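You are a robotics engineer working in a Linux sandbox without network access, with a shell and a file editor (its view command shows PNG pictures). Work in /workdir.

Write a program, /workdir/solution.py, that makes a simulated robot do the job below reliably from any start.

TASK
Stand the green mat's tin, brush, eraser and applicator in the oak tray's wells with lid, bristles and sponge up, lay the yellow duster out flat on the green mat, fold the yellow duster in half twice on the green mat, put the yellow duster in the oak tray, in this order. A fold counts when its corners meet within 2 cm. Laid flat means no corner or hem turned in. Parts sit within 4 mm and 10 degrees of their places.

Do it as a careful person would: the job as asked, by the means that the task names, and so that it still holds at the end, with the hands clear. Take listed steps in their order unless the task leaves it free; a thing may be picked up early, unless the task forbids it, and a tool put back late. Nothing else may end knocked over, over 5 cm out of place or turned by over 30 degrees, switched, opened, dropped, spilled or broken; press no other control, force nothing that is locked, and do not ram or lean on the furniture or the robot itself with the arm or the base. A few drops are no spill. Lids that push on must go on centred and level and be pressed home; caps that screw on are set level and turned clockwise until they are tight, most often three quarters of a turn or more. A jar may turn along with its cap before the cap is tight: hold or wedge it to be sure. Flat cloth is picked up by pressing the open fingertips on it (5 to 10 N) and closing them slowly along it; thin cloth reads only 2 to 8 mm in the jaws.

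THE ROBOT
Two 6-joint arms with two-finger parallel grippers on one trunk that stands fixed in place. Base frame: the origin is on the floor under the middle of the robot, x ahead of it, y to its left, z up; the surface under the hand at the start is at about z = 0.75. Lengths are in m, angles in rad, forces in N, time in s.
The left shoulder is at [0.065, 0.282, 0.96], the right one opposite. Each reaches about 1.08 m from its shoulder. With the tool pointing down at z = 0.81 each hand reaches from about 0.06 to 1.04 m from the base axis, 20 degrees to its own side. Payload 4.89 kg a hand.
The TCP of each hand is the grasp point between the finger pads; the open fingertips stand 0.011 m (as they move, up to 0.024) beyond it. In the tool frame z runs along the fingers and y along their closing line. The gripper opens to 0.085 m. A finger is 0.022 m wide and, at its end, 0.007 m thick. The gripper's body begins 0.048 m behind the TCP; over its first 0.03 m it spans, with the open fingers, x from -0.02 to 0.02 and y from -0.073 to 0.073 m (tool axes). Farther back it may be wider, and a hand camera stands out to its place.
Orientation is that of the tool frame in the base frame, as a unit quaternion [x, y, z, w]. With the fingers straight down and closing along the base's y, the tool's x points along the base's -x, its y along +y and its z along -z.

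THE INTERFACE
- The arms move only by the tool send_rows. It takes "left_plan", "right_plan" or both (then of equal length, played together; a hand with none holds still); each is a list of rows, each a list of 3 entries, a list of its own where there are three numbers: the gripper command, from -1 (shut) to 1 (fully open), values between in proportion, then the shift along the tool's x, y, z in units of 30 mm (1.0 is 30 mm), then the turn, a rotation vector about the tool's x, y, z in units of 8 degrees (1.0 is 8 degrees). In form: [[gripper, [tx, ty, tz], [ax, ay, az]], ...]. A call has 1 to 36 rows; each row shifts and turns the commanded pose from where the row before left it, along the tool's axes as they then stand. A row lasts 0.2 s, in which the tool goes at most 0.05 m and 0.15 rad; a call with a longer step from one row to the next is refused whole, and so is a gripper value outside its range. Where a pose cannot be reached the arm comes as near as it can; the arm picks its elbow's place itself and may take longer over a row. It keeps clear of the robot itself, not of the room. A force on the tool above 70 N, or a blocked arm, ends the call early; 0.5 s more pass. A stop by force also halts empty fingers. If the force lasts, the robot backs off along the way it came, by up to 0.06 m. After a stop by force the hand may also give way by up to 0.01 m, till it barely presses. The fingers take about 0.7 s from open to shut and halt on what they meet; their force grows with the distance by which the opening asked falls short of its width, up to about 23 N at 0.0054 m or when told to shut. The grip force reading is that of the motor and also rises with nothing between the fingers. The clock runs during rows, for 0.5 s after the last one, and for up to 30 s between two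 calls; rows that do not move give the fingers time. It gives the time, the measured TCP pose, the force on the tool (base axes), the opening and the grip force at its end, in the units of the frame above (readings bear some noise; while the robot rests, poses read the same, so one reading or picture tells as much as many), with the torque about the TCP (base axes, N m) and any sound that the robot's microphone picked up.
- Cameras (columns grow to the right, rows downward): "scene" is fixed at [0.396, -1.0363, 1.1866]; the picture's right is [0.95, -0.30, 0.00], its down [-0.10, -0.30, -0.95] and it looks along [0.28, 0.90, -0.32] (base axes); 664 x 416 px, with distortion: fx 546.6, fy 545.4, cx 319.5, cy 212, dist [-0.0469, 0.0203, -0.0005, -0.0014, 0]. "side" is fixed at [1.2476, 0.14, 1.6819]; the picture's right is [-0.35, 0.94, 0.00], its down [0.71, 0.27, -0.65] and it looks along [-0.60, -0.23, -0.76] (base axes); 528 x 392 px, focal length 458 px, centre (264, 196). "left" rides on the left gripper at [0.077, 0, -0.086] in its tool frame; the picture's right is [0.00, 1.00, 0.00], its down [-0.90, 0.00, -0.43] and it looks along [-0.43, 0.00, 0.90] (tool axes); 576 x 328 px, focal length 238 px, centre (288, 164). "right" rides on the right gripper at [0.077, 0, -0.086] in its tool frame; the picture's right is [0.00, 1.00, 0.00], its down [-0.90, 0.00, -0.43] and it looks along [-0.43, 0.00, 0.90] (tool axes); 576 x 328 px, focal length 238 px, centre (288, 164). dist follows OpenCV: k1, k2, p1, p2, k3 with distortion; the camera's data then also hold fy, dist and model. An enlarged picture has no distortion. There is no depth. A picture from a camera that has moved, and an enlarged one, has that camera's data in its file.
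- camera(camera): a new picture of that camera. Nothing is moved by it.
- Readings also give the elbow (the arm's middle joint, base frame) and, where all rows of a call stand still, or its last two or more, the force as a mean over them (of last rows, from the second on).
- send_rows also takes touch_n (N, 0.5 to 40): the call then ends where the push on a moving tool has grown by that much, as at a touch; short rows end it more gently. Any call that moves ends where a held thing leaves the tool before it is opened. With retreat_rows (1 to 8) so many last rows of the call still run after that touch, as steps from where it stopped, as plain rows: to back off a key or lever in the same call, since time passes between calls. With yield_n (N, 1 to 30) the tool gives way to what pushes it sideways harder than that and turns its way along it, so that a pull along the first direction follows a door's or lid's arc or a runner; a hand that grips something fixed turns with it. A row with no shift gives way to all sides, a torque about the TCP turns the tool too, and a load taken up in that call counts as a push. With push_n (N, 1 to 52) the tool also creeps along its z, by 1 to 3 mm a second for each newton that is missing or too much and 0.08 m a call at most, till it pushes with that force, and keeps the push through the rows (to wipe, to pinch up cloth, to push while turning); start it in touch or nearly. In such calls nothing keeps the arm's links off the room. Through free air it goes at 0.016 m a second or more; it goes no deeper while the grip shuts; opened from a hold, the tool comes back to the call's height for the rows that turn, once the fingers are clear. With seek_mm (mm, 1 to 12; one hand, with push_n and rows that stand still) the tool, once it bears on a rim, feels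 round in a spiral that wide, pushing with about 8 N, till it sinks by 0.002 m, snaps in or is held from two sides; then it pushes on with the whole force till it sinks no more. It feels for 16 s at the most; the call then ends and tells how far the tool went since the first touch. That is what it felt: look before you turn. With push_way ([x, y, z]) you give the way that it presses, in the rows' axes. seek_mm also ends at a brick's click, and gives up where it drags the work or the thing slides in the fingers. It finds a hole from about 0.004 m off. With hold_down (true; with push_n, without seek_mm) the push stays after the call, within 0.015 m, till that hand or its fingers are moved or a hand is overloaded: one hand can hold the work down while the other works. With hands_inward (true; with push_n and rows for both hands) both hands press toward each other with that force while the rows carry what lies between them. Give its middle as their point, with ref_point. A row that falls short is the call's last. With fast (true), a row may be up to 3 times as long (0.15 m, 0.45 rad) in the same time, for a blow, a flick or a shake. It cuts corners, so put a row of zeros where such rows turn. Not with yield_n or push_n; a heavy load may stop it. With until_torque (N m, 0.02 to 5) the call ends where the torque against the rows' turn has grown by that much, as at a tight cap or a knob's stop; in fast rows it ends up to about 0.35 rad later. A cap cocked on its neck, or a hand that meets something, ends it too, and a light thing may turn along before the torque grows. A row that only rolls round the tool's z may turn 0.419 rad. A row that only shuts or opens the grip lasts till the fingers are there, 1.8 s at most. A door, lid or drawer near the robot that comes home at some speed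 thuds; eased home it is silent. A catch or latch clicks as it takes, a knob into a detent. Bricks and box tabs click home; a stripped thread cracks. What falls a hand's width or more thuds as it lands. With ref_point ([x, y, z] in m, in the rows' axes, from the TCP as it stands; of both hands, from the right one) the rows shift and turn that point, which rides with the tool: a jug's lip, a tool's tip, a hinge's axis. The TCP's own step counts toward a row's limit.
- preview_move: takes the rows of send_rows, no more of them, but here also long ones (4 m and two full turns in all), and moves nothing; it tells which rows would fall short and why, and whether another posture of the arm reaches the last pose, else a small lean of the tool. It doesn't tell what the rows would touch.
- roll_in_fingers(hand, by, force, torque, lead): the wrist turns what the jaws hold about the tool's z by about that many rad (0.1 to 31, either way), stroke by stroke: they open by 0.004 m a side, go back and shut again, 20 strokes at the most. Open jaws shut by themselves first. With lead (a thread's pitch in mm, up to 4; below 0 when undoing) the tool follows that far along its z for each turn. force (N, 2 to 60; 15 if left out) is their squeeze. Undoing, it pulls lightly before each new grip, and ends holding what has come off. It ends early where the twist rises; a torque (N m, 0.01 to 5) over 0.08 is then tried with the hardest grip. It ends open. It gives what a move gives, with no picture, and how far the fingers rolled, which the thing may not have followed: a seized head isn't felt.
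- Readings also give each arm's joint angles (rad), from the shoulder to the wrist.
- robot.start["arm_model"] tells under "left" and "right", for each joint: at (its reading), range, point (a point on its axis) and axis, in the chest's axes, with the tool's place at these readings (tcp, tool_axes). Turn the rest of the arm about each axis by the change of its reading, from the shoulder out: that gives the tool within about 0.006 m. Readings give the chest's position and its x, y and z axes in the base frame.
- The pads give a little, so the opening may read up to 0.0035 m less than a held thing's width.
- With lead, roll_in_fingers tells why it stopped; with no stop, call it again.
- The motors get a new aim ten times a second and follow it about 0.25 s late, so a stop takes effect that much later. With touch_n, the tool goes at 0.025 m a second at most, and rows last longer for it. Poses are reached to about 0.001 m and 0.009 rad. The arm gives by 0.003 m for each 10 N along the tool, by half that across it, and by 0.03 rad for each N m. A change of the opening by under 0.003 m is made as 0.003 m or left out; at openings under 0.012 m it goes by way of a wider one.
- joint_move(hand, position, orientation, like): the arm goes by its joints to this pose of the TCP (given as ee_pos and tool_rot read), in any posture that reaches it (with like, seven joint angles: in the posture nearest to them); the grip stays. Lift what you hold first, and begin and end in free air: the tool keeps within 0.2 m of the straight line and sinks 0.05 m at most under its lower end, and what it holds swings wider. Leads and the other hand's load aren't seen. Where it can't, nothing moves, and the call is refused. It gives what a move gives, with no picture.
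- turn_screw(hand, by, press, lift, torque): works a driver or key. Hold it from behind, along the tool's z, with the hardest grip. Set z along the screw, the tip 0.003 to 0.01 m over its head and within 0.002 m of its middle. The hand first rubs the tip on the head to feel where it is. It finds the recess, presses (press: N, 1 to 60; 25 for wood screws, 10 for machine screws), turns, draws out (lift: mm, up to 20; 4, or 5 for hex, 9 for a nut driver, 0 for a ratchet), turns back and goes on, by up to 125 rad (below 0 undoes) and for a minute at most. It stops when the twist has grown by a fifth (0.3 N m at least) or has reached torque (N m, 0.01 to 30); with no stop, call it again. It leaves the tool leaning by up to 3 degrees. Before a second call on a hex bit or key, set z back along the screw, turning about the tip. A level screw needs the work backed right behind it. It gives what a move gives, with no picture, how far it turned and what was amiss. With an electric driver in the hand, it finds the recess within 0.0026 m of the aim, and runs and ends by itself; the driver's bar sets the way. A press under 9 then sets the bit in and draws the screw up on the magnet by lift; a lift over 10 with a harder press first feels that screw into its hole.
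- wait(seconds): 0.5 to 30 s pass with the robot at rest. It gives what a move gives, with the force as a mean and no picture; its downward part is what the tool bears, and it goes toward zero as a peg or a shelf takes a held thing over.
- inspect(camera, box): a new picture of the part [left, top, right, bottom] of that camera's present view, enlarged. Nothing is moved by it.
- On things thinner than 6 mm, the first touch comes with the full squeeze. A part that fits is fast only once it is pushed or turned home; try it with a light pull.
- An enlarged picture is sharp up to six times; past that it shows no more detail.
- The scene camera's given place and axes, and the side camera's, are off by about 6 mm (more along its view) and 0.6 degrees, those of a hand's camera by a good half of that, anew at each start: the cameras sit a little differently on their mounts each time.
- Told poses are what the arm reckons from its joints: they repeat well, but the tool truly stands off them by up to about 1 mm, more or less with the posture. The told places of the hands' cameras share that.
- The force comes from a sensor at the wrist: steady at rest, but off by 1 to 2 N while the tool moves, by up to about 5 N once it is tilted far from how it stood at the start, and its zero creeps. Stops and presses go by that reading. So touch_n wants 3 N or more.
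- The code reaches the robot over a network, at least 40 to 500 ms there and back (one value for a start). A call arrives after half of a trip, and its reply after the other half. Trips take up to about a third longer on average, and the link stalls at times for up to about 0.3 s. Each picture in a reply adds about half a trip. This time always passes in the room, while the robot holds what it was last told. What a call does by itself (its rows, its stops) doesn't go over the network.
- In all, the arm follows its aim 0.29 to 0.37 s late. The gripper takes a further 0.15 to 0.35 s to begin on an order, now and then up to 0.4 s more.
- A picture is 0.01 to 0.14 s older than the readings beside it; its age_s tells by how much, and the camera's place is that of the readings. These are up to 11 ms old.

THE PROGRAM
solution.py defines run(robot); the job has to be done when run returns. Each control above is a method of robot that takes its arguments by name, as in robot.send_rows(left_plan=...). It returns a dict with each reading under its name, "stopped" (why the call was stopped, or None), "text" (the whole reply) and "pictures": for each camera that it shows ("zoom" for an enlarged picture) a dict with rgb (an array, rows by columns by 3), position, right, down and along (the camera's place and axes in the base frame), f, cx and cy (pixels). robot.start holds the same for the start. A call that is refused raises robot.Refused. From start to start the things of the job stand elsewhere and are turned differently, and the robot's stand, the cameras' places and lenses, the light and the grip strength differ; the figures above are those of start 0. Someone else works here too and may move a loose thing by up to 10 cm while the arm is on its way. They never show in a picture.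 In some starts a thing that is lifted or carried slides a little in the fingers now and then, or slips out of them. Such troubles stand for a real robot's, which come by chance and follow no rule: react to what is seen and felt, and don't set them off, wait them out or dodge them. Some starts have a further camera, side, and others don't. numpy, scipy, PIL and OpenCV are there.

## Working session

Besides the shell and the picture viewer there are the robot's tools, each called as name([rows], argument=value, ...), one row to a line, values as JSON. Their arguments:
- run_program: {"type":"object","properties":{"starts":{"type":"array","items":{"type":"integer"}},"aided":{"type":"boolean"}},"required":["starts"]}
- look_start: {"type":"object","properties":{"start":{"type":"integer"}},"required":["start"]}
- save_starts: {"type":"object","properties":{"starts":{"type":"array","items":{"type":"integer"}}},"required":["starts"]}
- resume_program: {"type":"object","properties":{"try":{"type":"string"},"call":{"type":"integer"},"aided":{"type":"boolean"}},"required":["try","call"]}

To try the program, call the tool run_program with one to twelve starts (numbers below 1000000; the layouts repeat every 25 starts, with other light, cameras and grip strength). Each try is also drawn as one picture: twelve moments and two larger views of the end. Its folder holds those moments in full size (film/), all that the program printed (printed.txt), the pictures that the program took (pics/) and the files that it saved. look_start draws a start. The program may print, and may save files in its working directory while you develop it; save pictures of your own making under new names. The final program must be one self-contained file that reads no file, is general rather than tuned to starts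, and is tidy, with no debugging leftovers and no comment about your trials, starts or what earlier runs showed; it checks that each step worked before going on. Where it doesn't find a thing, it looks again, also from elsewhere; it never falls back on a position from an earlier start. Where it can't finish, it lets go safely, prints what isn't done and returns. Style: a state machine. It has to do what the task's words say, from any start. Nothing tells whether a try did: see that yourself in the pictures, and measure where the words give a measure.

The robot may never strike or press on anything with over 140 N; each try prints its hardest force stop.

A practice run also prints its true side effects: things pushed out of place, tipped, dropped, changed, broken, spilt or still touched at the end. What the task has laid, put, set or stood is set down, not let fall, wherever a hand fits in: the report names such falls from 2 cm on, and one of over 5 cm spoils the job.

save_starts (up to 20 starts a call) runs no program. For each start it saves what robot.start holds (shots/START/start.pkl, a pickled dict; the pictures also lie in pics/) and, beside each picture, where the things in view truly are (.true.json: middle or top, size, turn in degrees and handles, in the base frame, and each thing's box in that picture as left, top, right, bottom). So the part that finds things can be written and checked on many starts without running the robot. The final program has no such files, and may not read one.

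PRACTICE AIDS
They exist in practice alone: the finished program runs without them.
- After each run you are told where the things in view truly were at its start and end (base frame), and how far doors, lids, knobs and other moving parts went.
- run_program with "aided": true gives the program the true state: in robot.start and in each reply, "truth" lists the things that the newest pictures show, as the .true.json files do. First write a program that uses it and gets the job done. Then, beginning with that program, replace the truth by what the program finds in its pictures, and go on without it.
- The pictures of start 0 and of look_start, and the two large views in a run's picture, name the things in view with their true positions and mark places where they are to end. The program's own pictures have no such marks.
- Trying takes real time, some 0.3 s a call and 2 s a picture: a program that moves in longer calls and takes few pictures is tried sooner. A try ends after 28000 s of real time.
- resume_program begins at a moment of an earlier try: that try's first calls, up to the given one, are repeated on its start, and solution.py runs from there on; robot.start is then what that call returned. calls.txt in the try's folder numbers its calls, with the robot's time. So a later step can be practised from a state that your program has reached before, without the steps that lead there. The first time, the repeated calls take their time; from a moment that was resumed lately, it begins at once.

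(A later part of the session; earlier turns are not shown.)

View /tmp/m.png

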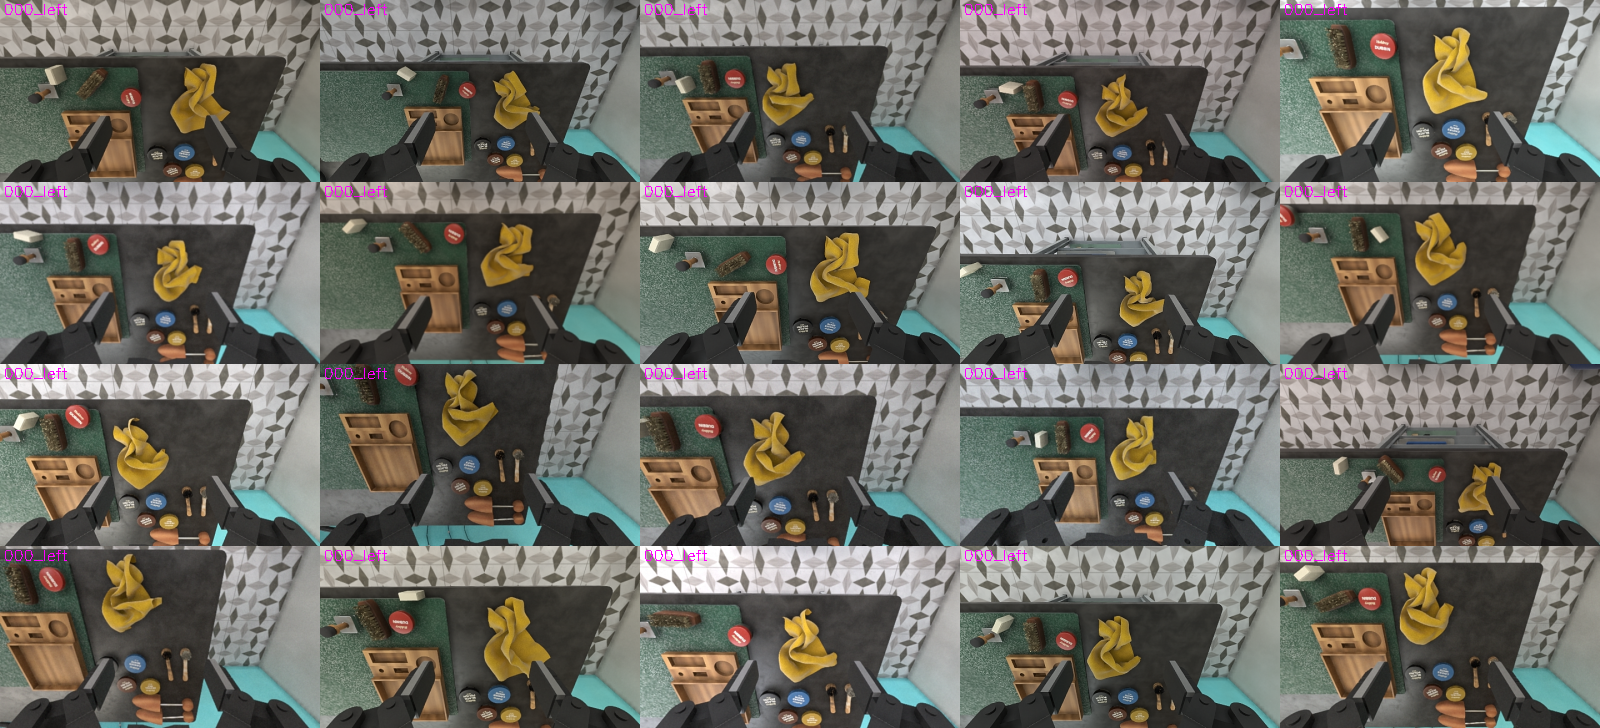

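```bash
cd /workdir; ls; ls dev; wc -l dev/*
```

```text
dev
pics
runs
shots
solution.py
start0
tools_show.py
__pycache__
base.py
cam.py
dbg.py
kin.py
mont.py
off.py
p1_motion.py
p2_vision.py
p3_tray.py
x.py
      0 dev/__pycache__
     64 dev/base.py
     17 dev/cam.py
     25 dev/dbg.py
     17 dev/kin.py
     15 dev/mont.py
     14 dev/off.py
    175 dev/p1_motion.py
    129 dev/p2_vision.py
    130 dev/p3_tray.py
    109 dev/x.py
    695 total
```

```bash
cd /workdir; cat dev/p1_motion.py dev/p2_vision.py
```

```text
import math

import cv2
import numpy as np
from scipy import ndimage, optimize
from scipy.spatial.transform import Rotation

# ---------------------------------------------------------------- geometry

HANDS = ("left", "right")
OTHER = {"left": "right", "right": "left"}
SIDE = {"left": 1.0, "right": -1.0}
SHOULDER = {h: np.array([0.06, 0.42 * SIDE[h], 0.96]) for h in HANDS}
WRIST_OFFSET, WRIST_LINK, TOOL_LENGTH = 0.134, 0.100, 0.242
MAX_SPAN = 0.800            # shoulder to wrist, a little short of a straight elbow
MAX_ROLL = 2.95             # of the last joint
OPEN = 0.085
UP = np.array([0.0, 0.0, 1.0])
CAMERA_AT = np.array([0.077, 0.0, -0.086])
CAMERA_PITCH = 0.445        # between a hand camera's view and the fingers


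def unit(v):
    v = np.asarray(v, float)
    return v / max(np.linalg.norm(v), 1e-12)


def heading(v):
    return math.atan2(v[1], v[0])


def along(angle):
    return np.array([math.cos(angle), math.sin(angle)])


def across(v):
    return np.array([-v[1], v[0]])


def at(xy, z):
    return np.array([xy[0], xy[1], z])


def wrap(angle, period=2 * math.pi):
    return (angle + period / 2) % period - period / 2


def apart(a, b):
    return float(np.linalg.norm(np.asarray(a) - np.asarray(b)))


def turn(rotvec):
    return Rotation.from_rotvec(rotvec).as_matrix()


def tool(yaw=0.0, lean=(0.0, 0.0)):
    """Fingers down, camera behind the heading `yaw`, then the tips leant along `lean` (rad)."""
    return turn([lean[1], -lean[0], 0.0]) @ turn(UP * yaw) @ np.diag([-1.0, 1.0, -1.0])


def fingertip(gap):
    """How far the fingertips stand beyond the TCP at this opening."""
    return float(np.interp(gap, [0, 0.02, 0.04, 0.06, OPEN], [0.0239, 0.0241, 0.0222, 0.0187, 0.011]))


def posture(hand, p, rot):
    """Shoulder-to-wrist span, last joint's angle and distance from the wrist's singularity."""
    w = p - TOOL_LENGTH * rot[:, 2] - SHOULDER[hand]
    swing = heading(w) + SIDE[hand] * math.asin(min(1.0, WRIST_OFFSET / math.hypot(w[0], w[1])))
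    ahead, normal = at(along(swing), 0), at(across(along(swing)), 0)
    link = np.cross(rot[:, 2], normal)
    freedom = np.linalg.norm(link)
    elbow_side = w - WRIST_LINK * link / freedom
    roll = math.atan2(link @ rot[:, 1], -link @ rot[:, 0])
    return math.hypot(elbow_side @ ahead, elbow_side[2]), roll, freedom


def reachable(hand, p, rot):
    span, roll, freedom = posture(hand, p, rot)
    return 0.2 < span <= MAX_SPAN and abs(roll) <= MAX_ROLL and freedom > 0.3


def outward(hand, p):
    return unit((np.asarray(p)[:2] - SHOULDER[hand][:2]))


def reaching(hand, p, yaw, lean=(0.0, 0.0)):
    """The tool's axes for `yaw` and `lean`, leant outward as far as it takes to reach p."""
    for extra in np.arange(0.0, 1.5, 0.02):
        rot = tool(yaw, np.asarray(lean) + extra * outward(hand, p))
        if posture(hand, p, rot)[0] <= MAX_SPAN:
            break
    return rot


def segment(hand, start, goal, step, rows=None):
    """Poses on the straight way between two poses, rolling the way that the last joint allows."""
    (p, rot), (q, end) = start, goal
    axis = np.cross(rot[:, 2], end[:, 2])
    swing = unit(axis) * math.atan2(np.linalg.norm(axis), rot[:, 2] @ end[:, 2])
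    rest = (turn(swing) @ rot).T @ end
    twist = math.atan2(rest[1, 0], rest[0, 0])
    rolled = posture(hand, q, end)[1] - posture(hand, p, rot)[1]
    twist += 2 * math.pi * round((rolled - twist) / (2 * math.pi))
    angle = math.hypot(np.linalg.norm(swing), twist)
    n = rows or max(1, math.ceil(apart(p, q) / step), math.ceil(angle / 0.14))
    return [(p + (q - p) * k / n, turn(swing * k / n) @ rot @ turn(UP * twist * k / n))
            for k in range(1, n + 1)]


# ---------------------------------------------------------------- the robot

class Setback(Exception):
    """A step did not turn out as planned."""


class Rig:
    """Absolute moves and pictures on top of the robot's relative rows."""

    def __init__(self, robot):
        self.robot = robot
        self.reply = robot.start
        self.aim = {h: self.pose(h) for h in HANDS}
        self.asked = {h: min(OPEN, self.gap(h)) for h in HANDS}

    def pose(self, hand):
        return (np.array(self.reply[hand + "_ee_pos"], float),
                Rotation.from_quat(self.reply[hand + "_tool_rot"]).as_matrix())

    def gap(self, hand):
        return float(self.reply[hand + "_finger_gap"])

    def force(self, hand):
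        return np.array(self.reply[hand + "_wrist_force"], float)

    def play(self, paths, gaps=None, **options):
        """Run lists of poses (and openings), one row each; returns why it stopped, or None."""
        count = max(len(path) for path in paths.values())
        for first in range(0, count, 36):
            plans = {}
            for hand, path in paths.items():
                plans[hand + "_plan"] = plan = []
                for k in range(first, min(first + 36, count)):
                    (p, rot), (q, end) = self.aim[hand], path[min(k, len(path) - 1)]
                    if gaps and hand in gaps:
                        self.asked[hand] = gaps[hand][min(k, len(gaps[hand]) - 1)]
                    plan.append([float(np.clip(2 * self.asked[hand] / OPEN - 1, -1, 1)),
                                 (rot.T @ (q - p) / 0.03).tolist(),
                                 (Rotation.from_matrix(rot.T @ end).as_rotvec() / math.radians(8)).tolist()])
                    self.aim[hand] = (q, end)
            self.reply = self.robot.send_rows(**plans, **options)
            stopped = self.reply["stopped"]
            for hand in paths:
                if stopped or options or apart(self.aim[hand][0], self.pose(hand)[0]) > 0.006:
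                    self.aim[hand] = self.pose(hand)
            if stopped:
                return stopped
        return None

    def route(self, ways, step=0.045):
        """Rows through each hand's list of poses; the hands pass their poses together."""
        paths = {hand: [] for hand in ways}
        for k in range(max(len(poses) for poses in ways.values())):
            legs = {hand: (paths[hand][-1] if paths[hand] else self.aim[hand], poses[min(k, len(poses) - 1)])
                    for hand, poses in ways.items()}
            rows = max(len(segment(hand, *leg, step)) for hand, leg in legs.items())
            for hand, leg in legs.items():
                paths[hand] += segment(hand, *leg, step, rows)
        return paths

    def go(self, hand, *poses, step=0.045, gap=None, **options):
        return self.play(self.route({hand: poses}, step), None if gap is None else {hand: [gap]}, **options)

    def fingers(self, hands, gaps):
        return self.play({h: [self.aim[h]] * len(gaps) for h in hands}, {h: gaps for h in hands})
from p1_motion import *  # build: drop


# ---------------------------------------------------------------- pictures

class Picture:
    """A hand camera's picture. `error` is the shift and turn by which the camera sits off its mount."""

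    def __init__(self, data, error, gap=OPEN):
        self.rgb = np.asarray(data["rgb"], np.float32)[..., :3]
        self.f, self.middle, self.gap = data["f"], np.array([data["cx"], data["cy"]]), gap
        self.told = np.array(data["position"]), np.column_stack([data[k] for k in ("right", "down", "along")])
        self.correct(error)

    def correct(self, error):
        position, axes = self.told
        self.position, self.axes = position + axes @ error[:3], axes @ turn(error[3:])

    def pixels(self, points):
        local = (np.asarray(points) - self.position) @ self.axes
        return self.middle + self.f * local[..., :2] / np.maximum(local[..., 2:], 1e-3)

    def rays(self, pixels):
        flat = (np.asarray(pixels) - self.middle) / self.f
        return np.concatenate([flat, np.ones_like(flat[..., :1])], -1) @ self.axes.T

    def ground(self, pixels, z):
        rays = self.rays(pixels)
        return self.position + rays * ((z - self.position[2]) / rays[..., 2])[..., None]

    def clear(self, pixels):
        """Which pixels lie in the picture and do not show the hand's own fingers."""
        size = np.array(self.rgb.shape[1::-1])
        side, down = np.moveaxis((pixels - self.middle) / self.f, -1, 0)
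        sin, cos = math.sin(CAMERA_PITCH), math.cos(CAMERA_PITCH)
        scale = (CAMERA_AT[0] - 0.015) / np.maximum(sin + down * cos, 1e-6)
        back = 0.028 - CAMERA_AT[2] - scale * (cos - down * sin)
        hidden = (back > 0) & (np.abs(side) * scale < self.gap / 2 + 0.016 + 0.8 * back)
        return np.all((pixels > 1) & (pixels < size - 1), -1) & ~hidden

    def sample(self, points):
        """Colours at a grid of points, and which of these are in view."""
        pixels = self.pixels(points)
        grid = np.clip(pixels - 0.5, -9, 9999).astype(np.float32)
        rgb = cv2.remap(self.rgb, grid[..., 0], grid[..., 1], cv2.INTER_LINEAR, borderMode=cv2.BORDER_REPLICATE)
        return rgb, self.clear(pixels)


class Colours:
    """Sorts pixels by their ratios of red and blue to green, which the light changes little."""

    def __init__(self, rgb, seen=True, blur=0.8):
        red, green, blue = np.moveaxis(np.log(cv2.GaussianBlur(rgb, (0, 0), blur) + 4.0), -1, 0)
        warm, cool = red - green, blue - green
        self.warm, self.cool, self.light = warm, cool, np.exp(green)
        self.green = seen & (warm < -0.11) & (cool < -0.03)
        self.red = seen & (warm > 0.55) & (cool > -0.4)
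        self.yellow = seen & (cool < -0.62) & (warm > -0.05) & (warm < 0.5) & (cool + warm < -0.42)
        self.wood = seen & (warm > 0.13) & (warm < 0.55) & (cool < -0.22) & ~self.yellow
        self.grey = seen & (np.abs(warm) < 0.11) & (np.abs(cool + 0.05) < 0.2)


class Chart(Colours):
    """Pictures laid out from above on the level z; rows run along x, columns along y."""

    def __init__(self, pictures, centre, half, z, cell):
        self.origin, self.cell, self.z = np.asarray(centre)[:2] - half, cell, z
        shape = np.round(2 * np.ones(2) * half / cell).astype(int) + 1
        self.xy = self.place(np.moveaxis(np.indices(shape), 0, -1))
        self.rgb, self.seen = np.zeros((*shape, 3), np.float32), np.zeros(shape, bool)
        for picture in pictures:
            rgb, seen = picture.sample(np.dstack([self.xy, np.full(shape, z)]))
            self.rgb[~self.seen] = rgb[~self.seen]
            self.seen |= seen
        super().__init__(self.rgb, self.seen)

    def place(self, index):
        return self.origin + self.cell * np.asarray(index, float)

    def value(self, layer, xy):
        index = np.moveaxis((np.asarray(xy) - self.origin) / self.cell, -1, 0)
        flat = ndimage.map_coordinates(layer.astype(np.float32), index.reshape(2, -1), order=1)
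        return flat.reshape(index.shape[1:])

    def disc(self, radius):
        size = 2 * max(1, round(radius / self.cell)) + 1
        return cv2.getStructuringElement(cv2.MORPH_ELLIPSE, (size, size))

    def blobs(self, mask, close=0.0, trim=0.0):
        """The mask's filled patches, with gaps closed and thin parts trimmed, the largest first."""
        mask = mask.astype(np.uint8)
        if close:
            mask = cv2.morphologyEx(mask, cv2.MORPH_CLOSE, self.disc(close))
        mask = ndimage.binary_fill_holes(mask).astype(np.uint8)
        if trim:
            mask = cv2.morphologyEx(mask, cv2.MORPH_OPEN, self.disc(trim))
        labels, count = ndimage.label(mask)
        order = np.argsort(-np.bincount(labels.ravel())[1:])[:12]
        return [Blob(self, labels == k + 1) for k in order] if count else []


class Blob:
    """A patch of a chart, with its outline and the smallest rectangle round it."""

    def __init__(self, chart, mask):
        self.chart, self.mask = chart, mask
        self.area = float(mask.sum()) * chart.cell ** 2
        self.centre = chart.xy[mask].mean(0)
        contour = max(cv2.findContours(mask.astype(np.uint8), cv2.RETR_EXTERNAL, cv2.CHAIN_APPROX_NONE)[0], key=len)
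        self.outline = chart.place(contour[:, 0, ::-1])
        box = chart.place(cv2.boxPoints(cv2.minAreaRect(contour))[:, ::-1])
        short, long = sorted([box[1] - box[0], box[2] - box[1]], key=np.linalg.norm)
        self.frame = Frame(box.mean(0), heading(long))
        self.length, self.width = (float(np.linalg.norm(side)) + chart.cell for side in (long, short))
        self.whole = bool(ndimage.binary_erosion(chart.seen, iterations=2)[mask].all())


class Frame:
    """A place and heading on the table."""

    def __init__(self, centre, angle):
        self.centre, self.angle = np.array(centre, float), float(angle)
        self.axes = np.array([along(angle), across(along(angle))])

    def out(self, local):
        return self.centre + np.asarray(local) @ self.axes

    def into(self, xy):
        return (np.asarray(xy) - self.centre) @ self.axes.T
```

```bash
cd /workdir; cat dev/p3_tray.py dev/off.py dev/dbg.py; cat /tmp/t.py
```

```text
from p2_vision import *  # build: drop


# ---------------------------------------------------------------- the tray

TABLE_Z, MAT_Z = 0.750, 0.759
MAT_SIZE = np.array([0.44, 0.70])
TRAY_SIZE = np.array([0.292, 0.206])
FLOOR_Z, BLOCK_Z, WALL_Z = MAT_Z + 0.006, MAT_Z + 0.018, MAT_Z + 0.030
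BLOCK_END = -0.054          # in the tray's frame: the wells lie before this, the compartment behind
COMPARTMENT = np.array([0.046, 0.0])
WELLS = {                   # middle, then diameter or size, in the tray's frame
    "tin": ((-0.0980, 0.0640), (0.0575,)),
    "brush": ((-0.1208, -0.0381), (0.0340, 0.1014)),
    "eraser": ((-0.0760, -0.0143), (0.0178, 0.0414)),
    "applicator": ((-0.0760, -0.0731), (0.0144,)),
}


def tray_rims():
    """Points on the tray's top edges: x, y, z, then the level direction off the top face."""
    rims = []

    def line(start, end, z):
        start, end = np.array(start), np.array(end)
        way, length = unit(end - start), apart(start, end)
        for s in np.linspace(0.003, length - 0.003, max(4, round(length / 0.005))):
            rims.append([*(start + way * s), z, *across(way)])

    for middle, size in WELLS.values():
        if len(size) == 1:
            for angle in np.linspace(0, 2 * math.pi, max(16, round(size[0] * 630)), endpoint=False):
                rims.append([*(middle + along(angle) * size[0] / 2), BLOCK_Z, *-along(angle)])
        else:
            box = middle + np.array([[-1, -1], [1, -1], [1, 1], [-1, 1]]) * size / 2
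            for k in range(4):
                line(box[k - 1], box[k], BLOCK_Z)
    x, y = TRAY_SIZE / 2
    line((-x, -y), (-x, y), BLOCK_Z)
    line((-x, y), (BLOCK_END - 0.008, y), BLOCK_Z)
    line((BLOCK_END - 0.008, -y), (-x, -y), BLOCK_Z)
    line((BLOCK_END, y), (x, y), WALL_Z)
    line((x, y), (x, -y), WALL_Z)
    line((x, -y), (BLOCK_END, -y), WALL_Z)
    return np.array(rims)


RIMS = tray_rims()


def spot_tray(pictures):
    """The tray's rough frame: where its outline best covers wood and has none round it."""
    chart = Chart(pictures, (0.8, 0.0), np.array([0.44, 0.72]), BLOCK_Z + 0.006, 0.004)
    wood = np.where(chart.seen, 2.0 * chart.wood - 1.0, 0.0).astype(np.float32)
    offsets = (np.moveaxis(np.indices((101, 101)), 0, -1) - 50) * chart.cell
    best = (-1.0, None)
    for angle in np.radians(np.arange(-90, 90, 3)):
        beyond = (np.abs(Frame((0, 0), angle).into(offsets)) - TRAY_SIZE / 2).max(-1)
        shape = (1.0 * (beyond < 0) - 1.0 * ((beyond > 0) & (beyond < 0.02))).astype(np.float32)
        fit = cv2.filter2D(wood, -1, shape / np.abs(shape).sum(), borderType=cv2.BORDER_CONSTANT)
        index = np.unravel_index(fit.argmax(), fit.shape)
        best = max(best, (fit[index], Frame(chart.place(index), angle)), key=lambda pair: pair[0])
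    if best[0] < 0.5:
        return None
    ends = [Frame(best[1].centre, best[1].angle + half_turn) for half_turn in (0.0, math.pi)]
    return max((match_rims(picture, end, 0.02) for picture in pictures for end in ends), key=lambda m: m[0])[1]


def match_rims(picture, tray, reach):
    """Slides and turns the tray's frame to where its rims best match a picture; gives score and frame."""
    shifts = np.moveaxis(np.indices((25, 25)), 0, -1).reshape(-1, 2) * reach / 12 - reach
    turns = np.linspace(-1, 1, 9) * reach * 3
    pivot = tray.out((-0.1, 0.0))
    score = np.zeros((len(turns), len(shifts)))
    for z in (BLOCK_Z, WALL_Z):
        rims = RIMS[RIMS[:, 2] == z]
        chart = Chart([picture], tray.centre, 0.2, z, 0.0007)
        shade = cv2.GaussianBlur(np.log(chart.rgb[..., 0] + 8), (0, 0), 0.6 + reach * 70)
        slopes = [slope * ndimage.binary_erosion(chart.seen, iterations=3) for slope in np.gradient(shade)]
        for k, extra in enumerate(turns):
            frame = Frame(pivot + along(tray.angle + extra) * 0.1, tray.angle + extra)
            xy, off = frame.out(rims[:, :2]) + shifts[:, None], rims[:, 3:] @ frame.axes
            drop = -sum(chart.value(slopes[i], xy) * off[:, i] for i in range(2))
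            score[k] += np.clip(drop, -0.05, 0.05).sum(1)
    k, j = np.unravel_index(score.argmax(), score.shape)
    angle = tray.angle + turns[k]
    return score[k, j], Frame(pivot + along(angle) * 0.1 + shifts[j], angle)


def trace_rims(picture, tray, reach):
    """The rim points that a picture shows within `reach` of their places, and their pixels."""
    steps = np.arange(-reach - 0.0008, reach + 0.00081, 0.0001)
    xy, off = tray.out(RIMS[:, :2]), RIMS[:, 3:] @ tray.axes
    shade, seen = 0.0, True
    for aside in (-0.0012, -0.0006, 0.0, 0.0006, 0.0012):
        line = (xy + aside * off[:, ::-1] * [-1, 1])[:, None] + steps[:, None] * off[:, None]
        rgb, clear = picture.sample(np.dstack([line, RIMS[:, 2:3] + 0 * steps]))
        shade, seen = shade + rgb[..., 0], seen & clear.all(1)
    drop = -ndimage.gaussian_filter1d(shade, 3.0, axis=1, order=1)[:, 8:-8] / shade.max(1, keepdims=True)
    peak = drop.argmax(1)
    good = seen & (drop.max(1) > 0.008) & (peak > 0) & (peak < drop.shape[1] - 1)
    found = np.column_stack([xy + steps[peak + 8, None] * off, RIMS[:, 2]])
    return RIMS[good], picture.pixels(found[good])


def fit_tray(pictures, tray, error=None, reach=0.012):
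    """The tray's exact frame, and the number of rim points that agree with it.

    Given a first guess of the camera's error, that is fitted as well, and comes back third.
    """
    def misses(values):
        frame = Frame(values[:2], values[2])
        found = [values[3:] / [0.004, 0.004, 0.004, 0.008, 0.008, 0.008] * 0.0002] if error is not None else []
        for picture, (rims, pixels) in zip(pictures, traces):
            if error is not None:
                picture.correct(values[3:])
            seen = frame.into(picture.ground(pixels, rims[:, 2])[:, :2])
            found.append(((seen - rims[:, :2]) * rims[:, 3:]).sum(1))
        return np.concatenate(found)

    frames = [match_rims(picture, tray, reach)[1] for picture in pictures]
    values = np.array([*frames[0].centre, frames[0].angle, *([] if error is None else error)])
    for window in (0.003, 0.0015, 0.001):
        traces = [trace_rims(picture, frame, window) for picture, frame in zip(pictures, frames)]
        if sum(len(rims) for rims, _ in traces) < 20:
            return tray, 0, error
        values = optimize.least_squares(misses, values, loss="cauchy", f_scale=window / 4, x_scale=0.001).x
        agreeing = int((np.abs(misses(values)) < 0.0006).sum())
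        frames = [Frame(values[:2], values[2])] * len(pictures)
    return frames[0], agreeing, None if error is None else values[3:]
import json,cv2,numpy as np,glob,sys,time
np.set_printoptions(suppress=True,linewidth=170)
def data(f):
    c=json.load(open(f[:-4]+'.json')); c['rgb']=cv2.imread(f)[:,:,::-1].copy(); return c
def pics(run,pat='*'): return sorted(f for f in glob.glob(f'/workdir/runs/{run}/pics/{pat}.png'))
def show(ims,cols=3,w=520):
    out=[]
    for im in ims:
        im=np.clip(im,0,255).astype(np.uint8)
        if im.ndim==2: im=np.dstack([im]*3)
        out.append(cv2.resize(im,(w,int(w*im.shape[0]/im.shape[1])),interpolation=cv2.INTER_AREA))
    H=max(i.shape[0] for i in out); out=[np.vstack([i,np.zeros((H-i.shape[0],w,3),np.uint8)]) for i in out]
    while len(out)%cols: out.append(out[0]*0)
    cv2.imwrite('/tmp/m.png',np.vstack([np.hstack(out[k:k+cols]) for k in range(0,len(out),cols)])[:,:,::-1])
import json, time, numpy as np, cv2, os
class Spy:
    """logs calls"""
    def __init__(s,robot):
        s._r=robot; s.start=robot.start; s.Refused=robot.Refused; s.n=0; s.f=open('log.txt','w'); s.truth={}; s.t0=time.time(); s._note(robot.start); s.time=robot.start.get('time',0)
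    def _note(s,r):
        for t in r.get('truth',[]) or []:
            if 'centre' in t: s.truth[t['name']]=t
        s.time=r.get('time',getattr(s,'time',0))
    def __getattr__(s,name):
        fn=getattr(s._r,name)
        def call(**kw):
            s.n+=1; t=time.time()
            r=fn(**kw); s._note(r)
            short={k:(len(v) if k.endswith('_plan') else v) for k,v in kw.items()}
            keys=[k for k in r if k not in('text','truth','pictures') and not any(x in k for x in('elbow','chest','allow','torque','tool_rot','angles'))]
            s.f.write(f'{s.n} {name} {short} real={time.time()-t:.1f} '+' '.join(f'{k}={r[k]}' for k in keys)+'\n'); s.f.flush()
            return r
        return call
    def thing(s,name):
        return next(t for n,t in s.truth.items() if name in n)
def cl(rig,tag,cam='side'):
    r=rig.robot.camera(camera=cam); t=rig.robot.thing('duster')
    print('%s [call %d t=%.0f]'%(tag,rig.robot.n,rig.robot.time), t['own_corners'],t['lies_open'],t['top_z'],'gaps',rig.gap('left'),rig.gap('right'))
    return np.array(t['own_corners'])
import sys; sys.path.insert(0,'/workdir/dev')
from p3_tray import *; from off import *
Z=np.zeros(6); ims=[]
for run,m in [('034_start0',(.7,-.19)),('034_start1',(.85,-.09)),('034_start6',(.75,-.24)),('034_start14',(.75,-.19))]:
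    t=time.time(); over=[Picture(data(f),Z) for f in pics(run,'00[23]_*')]
    tray=spot_tray(over); true=np.array(m)+[.062,.215]; print(run,(tray.centre-true).round(4),round(tray.angle,3),time.time()-t)
    P=[Picture(data(f),Z) for f in pics(run,'*left')[2:]+pics(run,'*zoom')[:1]]
    P=[p for p in P if len(trace_rims(p,tray,0.003)[0])>60]
    t=time.time(); fr,n,e=fit_tray(P,tray,Z); print('  ',len(P),((fr.centre-true)*1000).round(2),round(fr.angle,4),n,(e*1000).round(1),time.time()-t)
    if run=='034_start0':
        for p in P[-4:]:
            im=cv2.resize(p.rgb,None,fx=1,fy=1); r,px=trace_rims(p,fr,0.001)
            g=np.moveaxis(np.indices(im.shape[:2]),0,-1)[...,::-1]+.5; im[~p.clear(g)]*=np.float32([1,.5,1.5])
            for q in px: im[int(q[1]),int(q[0])]=(0,255,255)
            ims.append(im)
show(ims,2,700)
```

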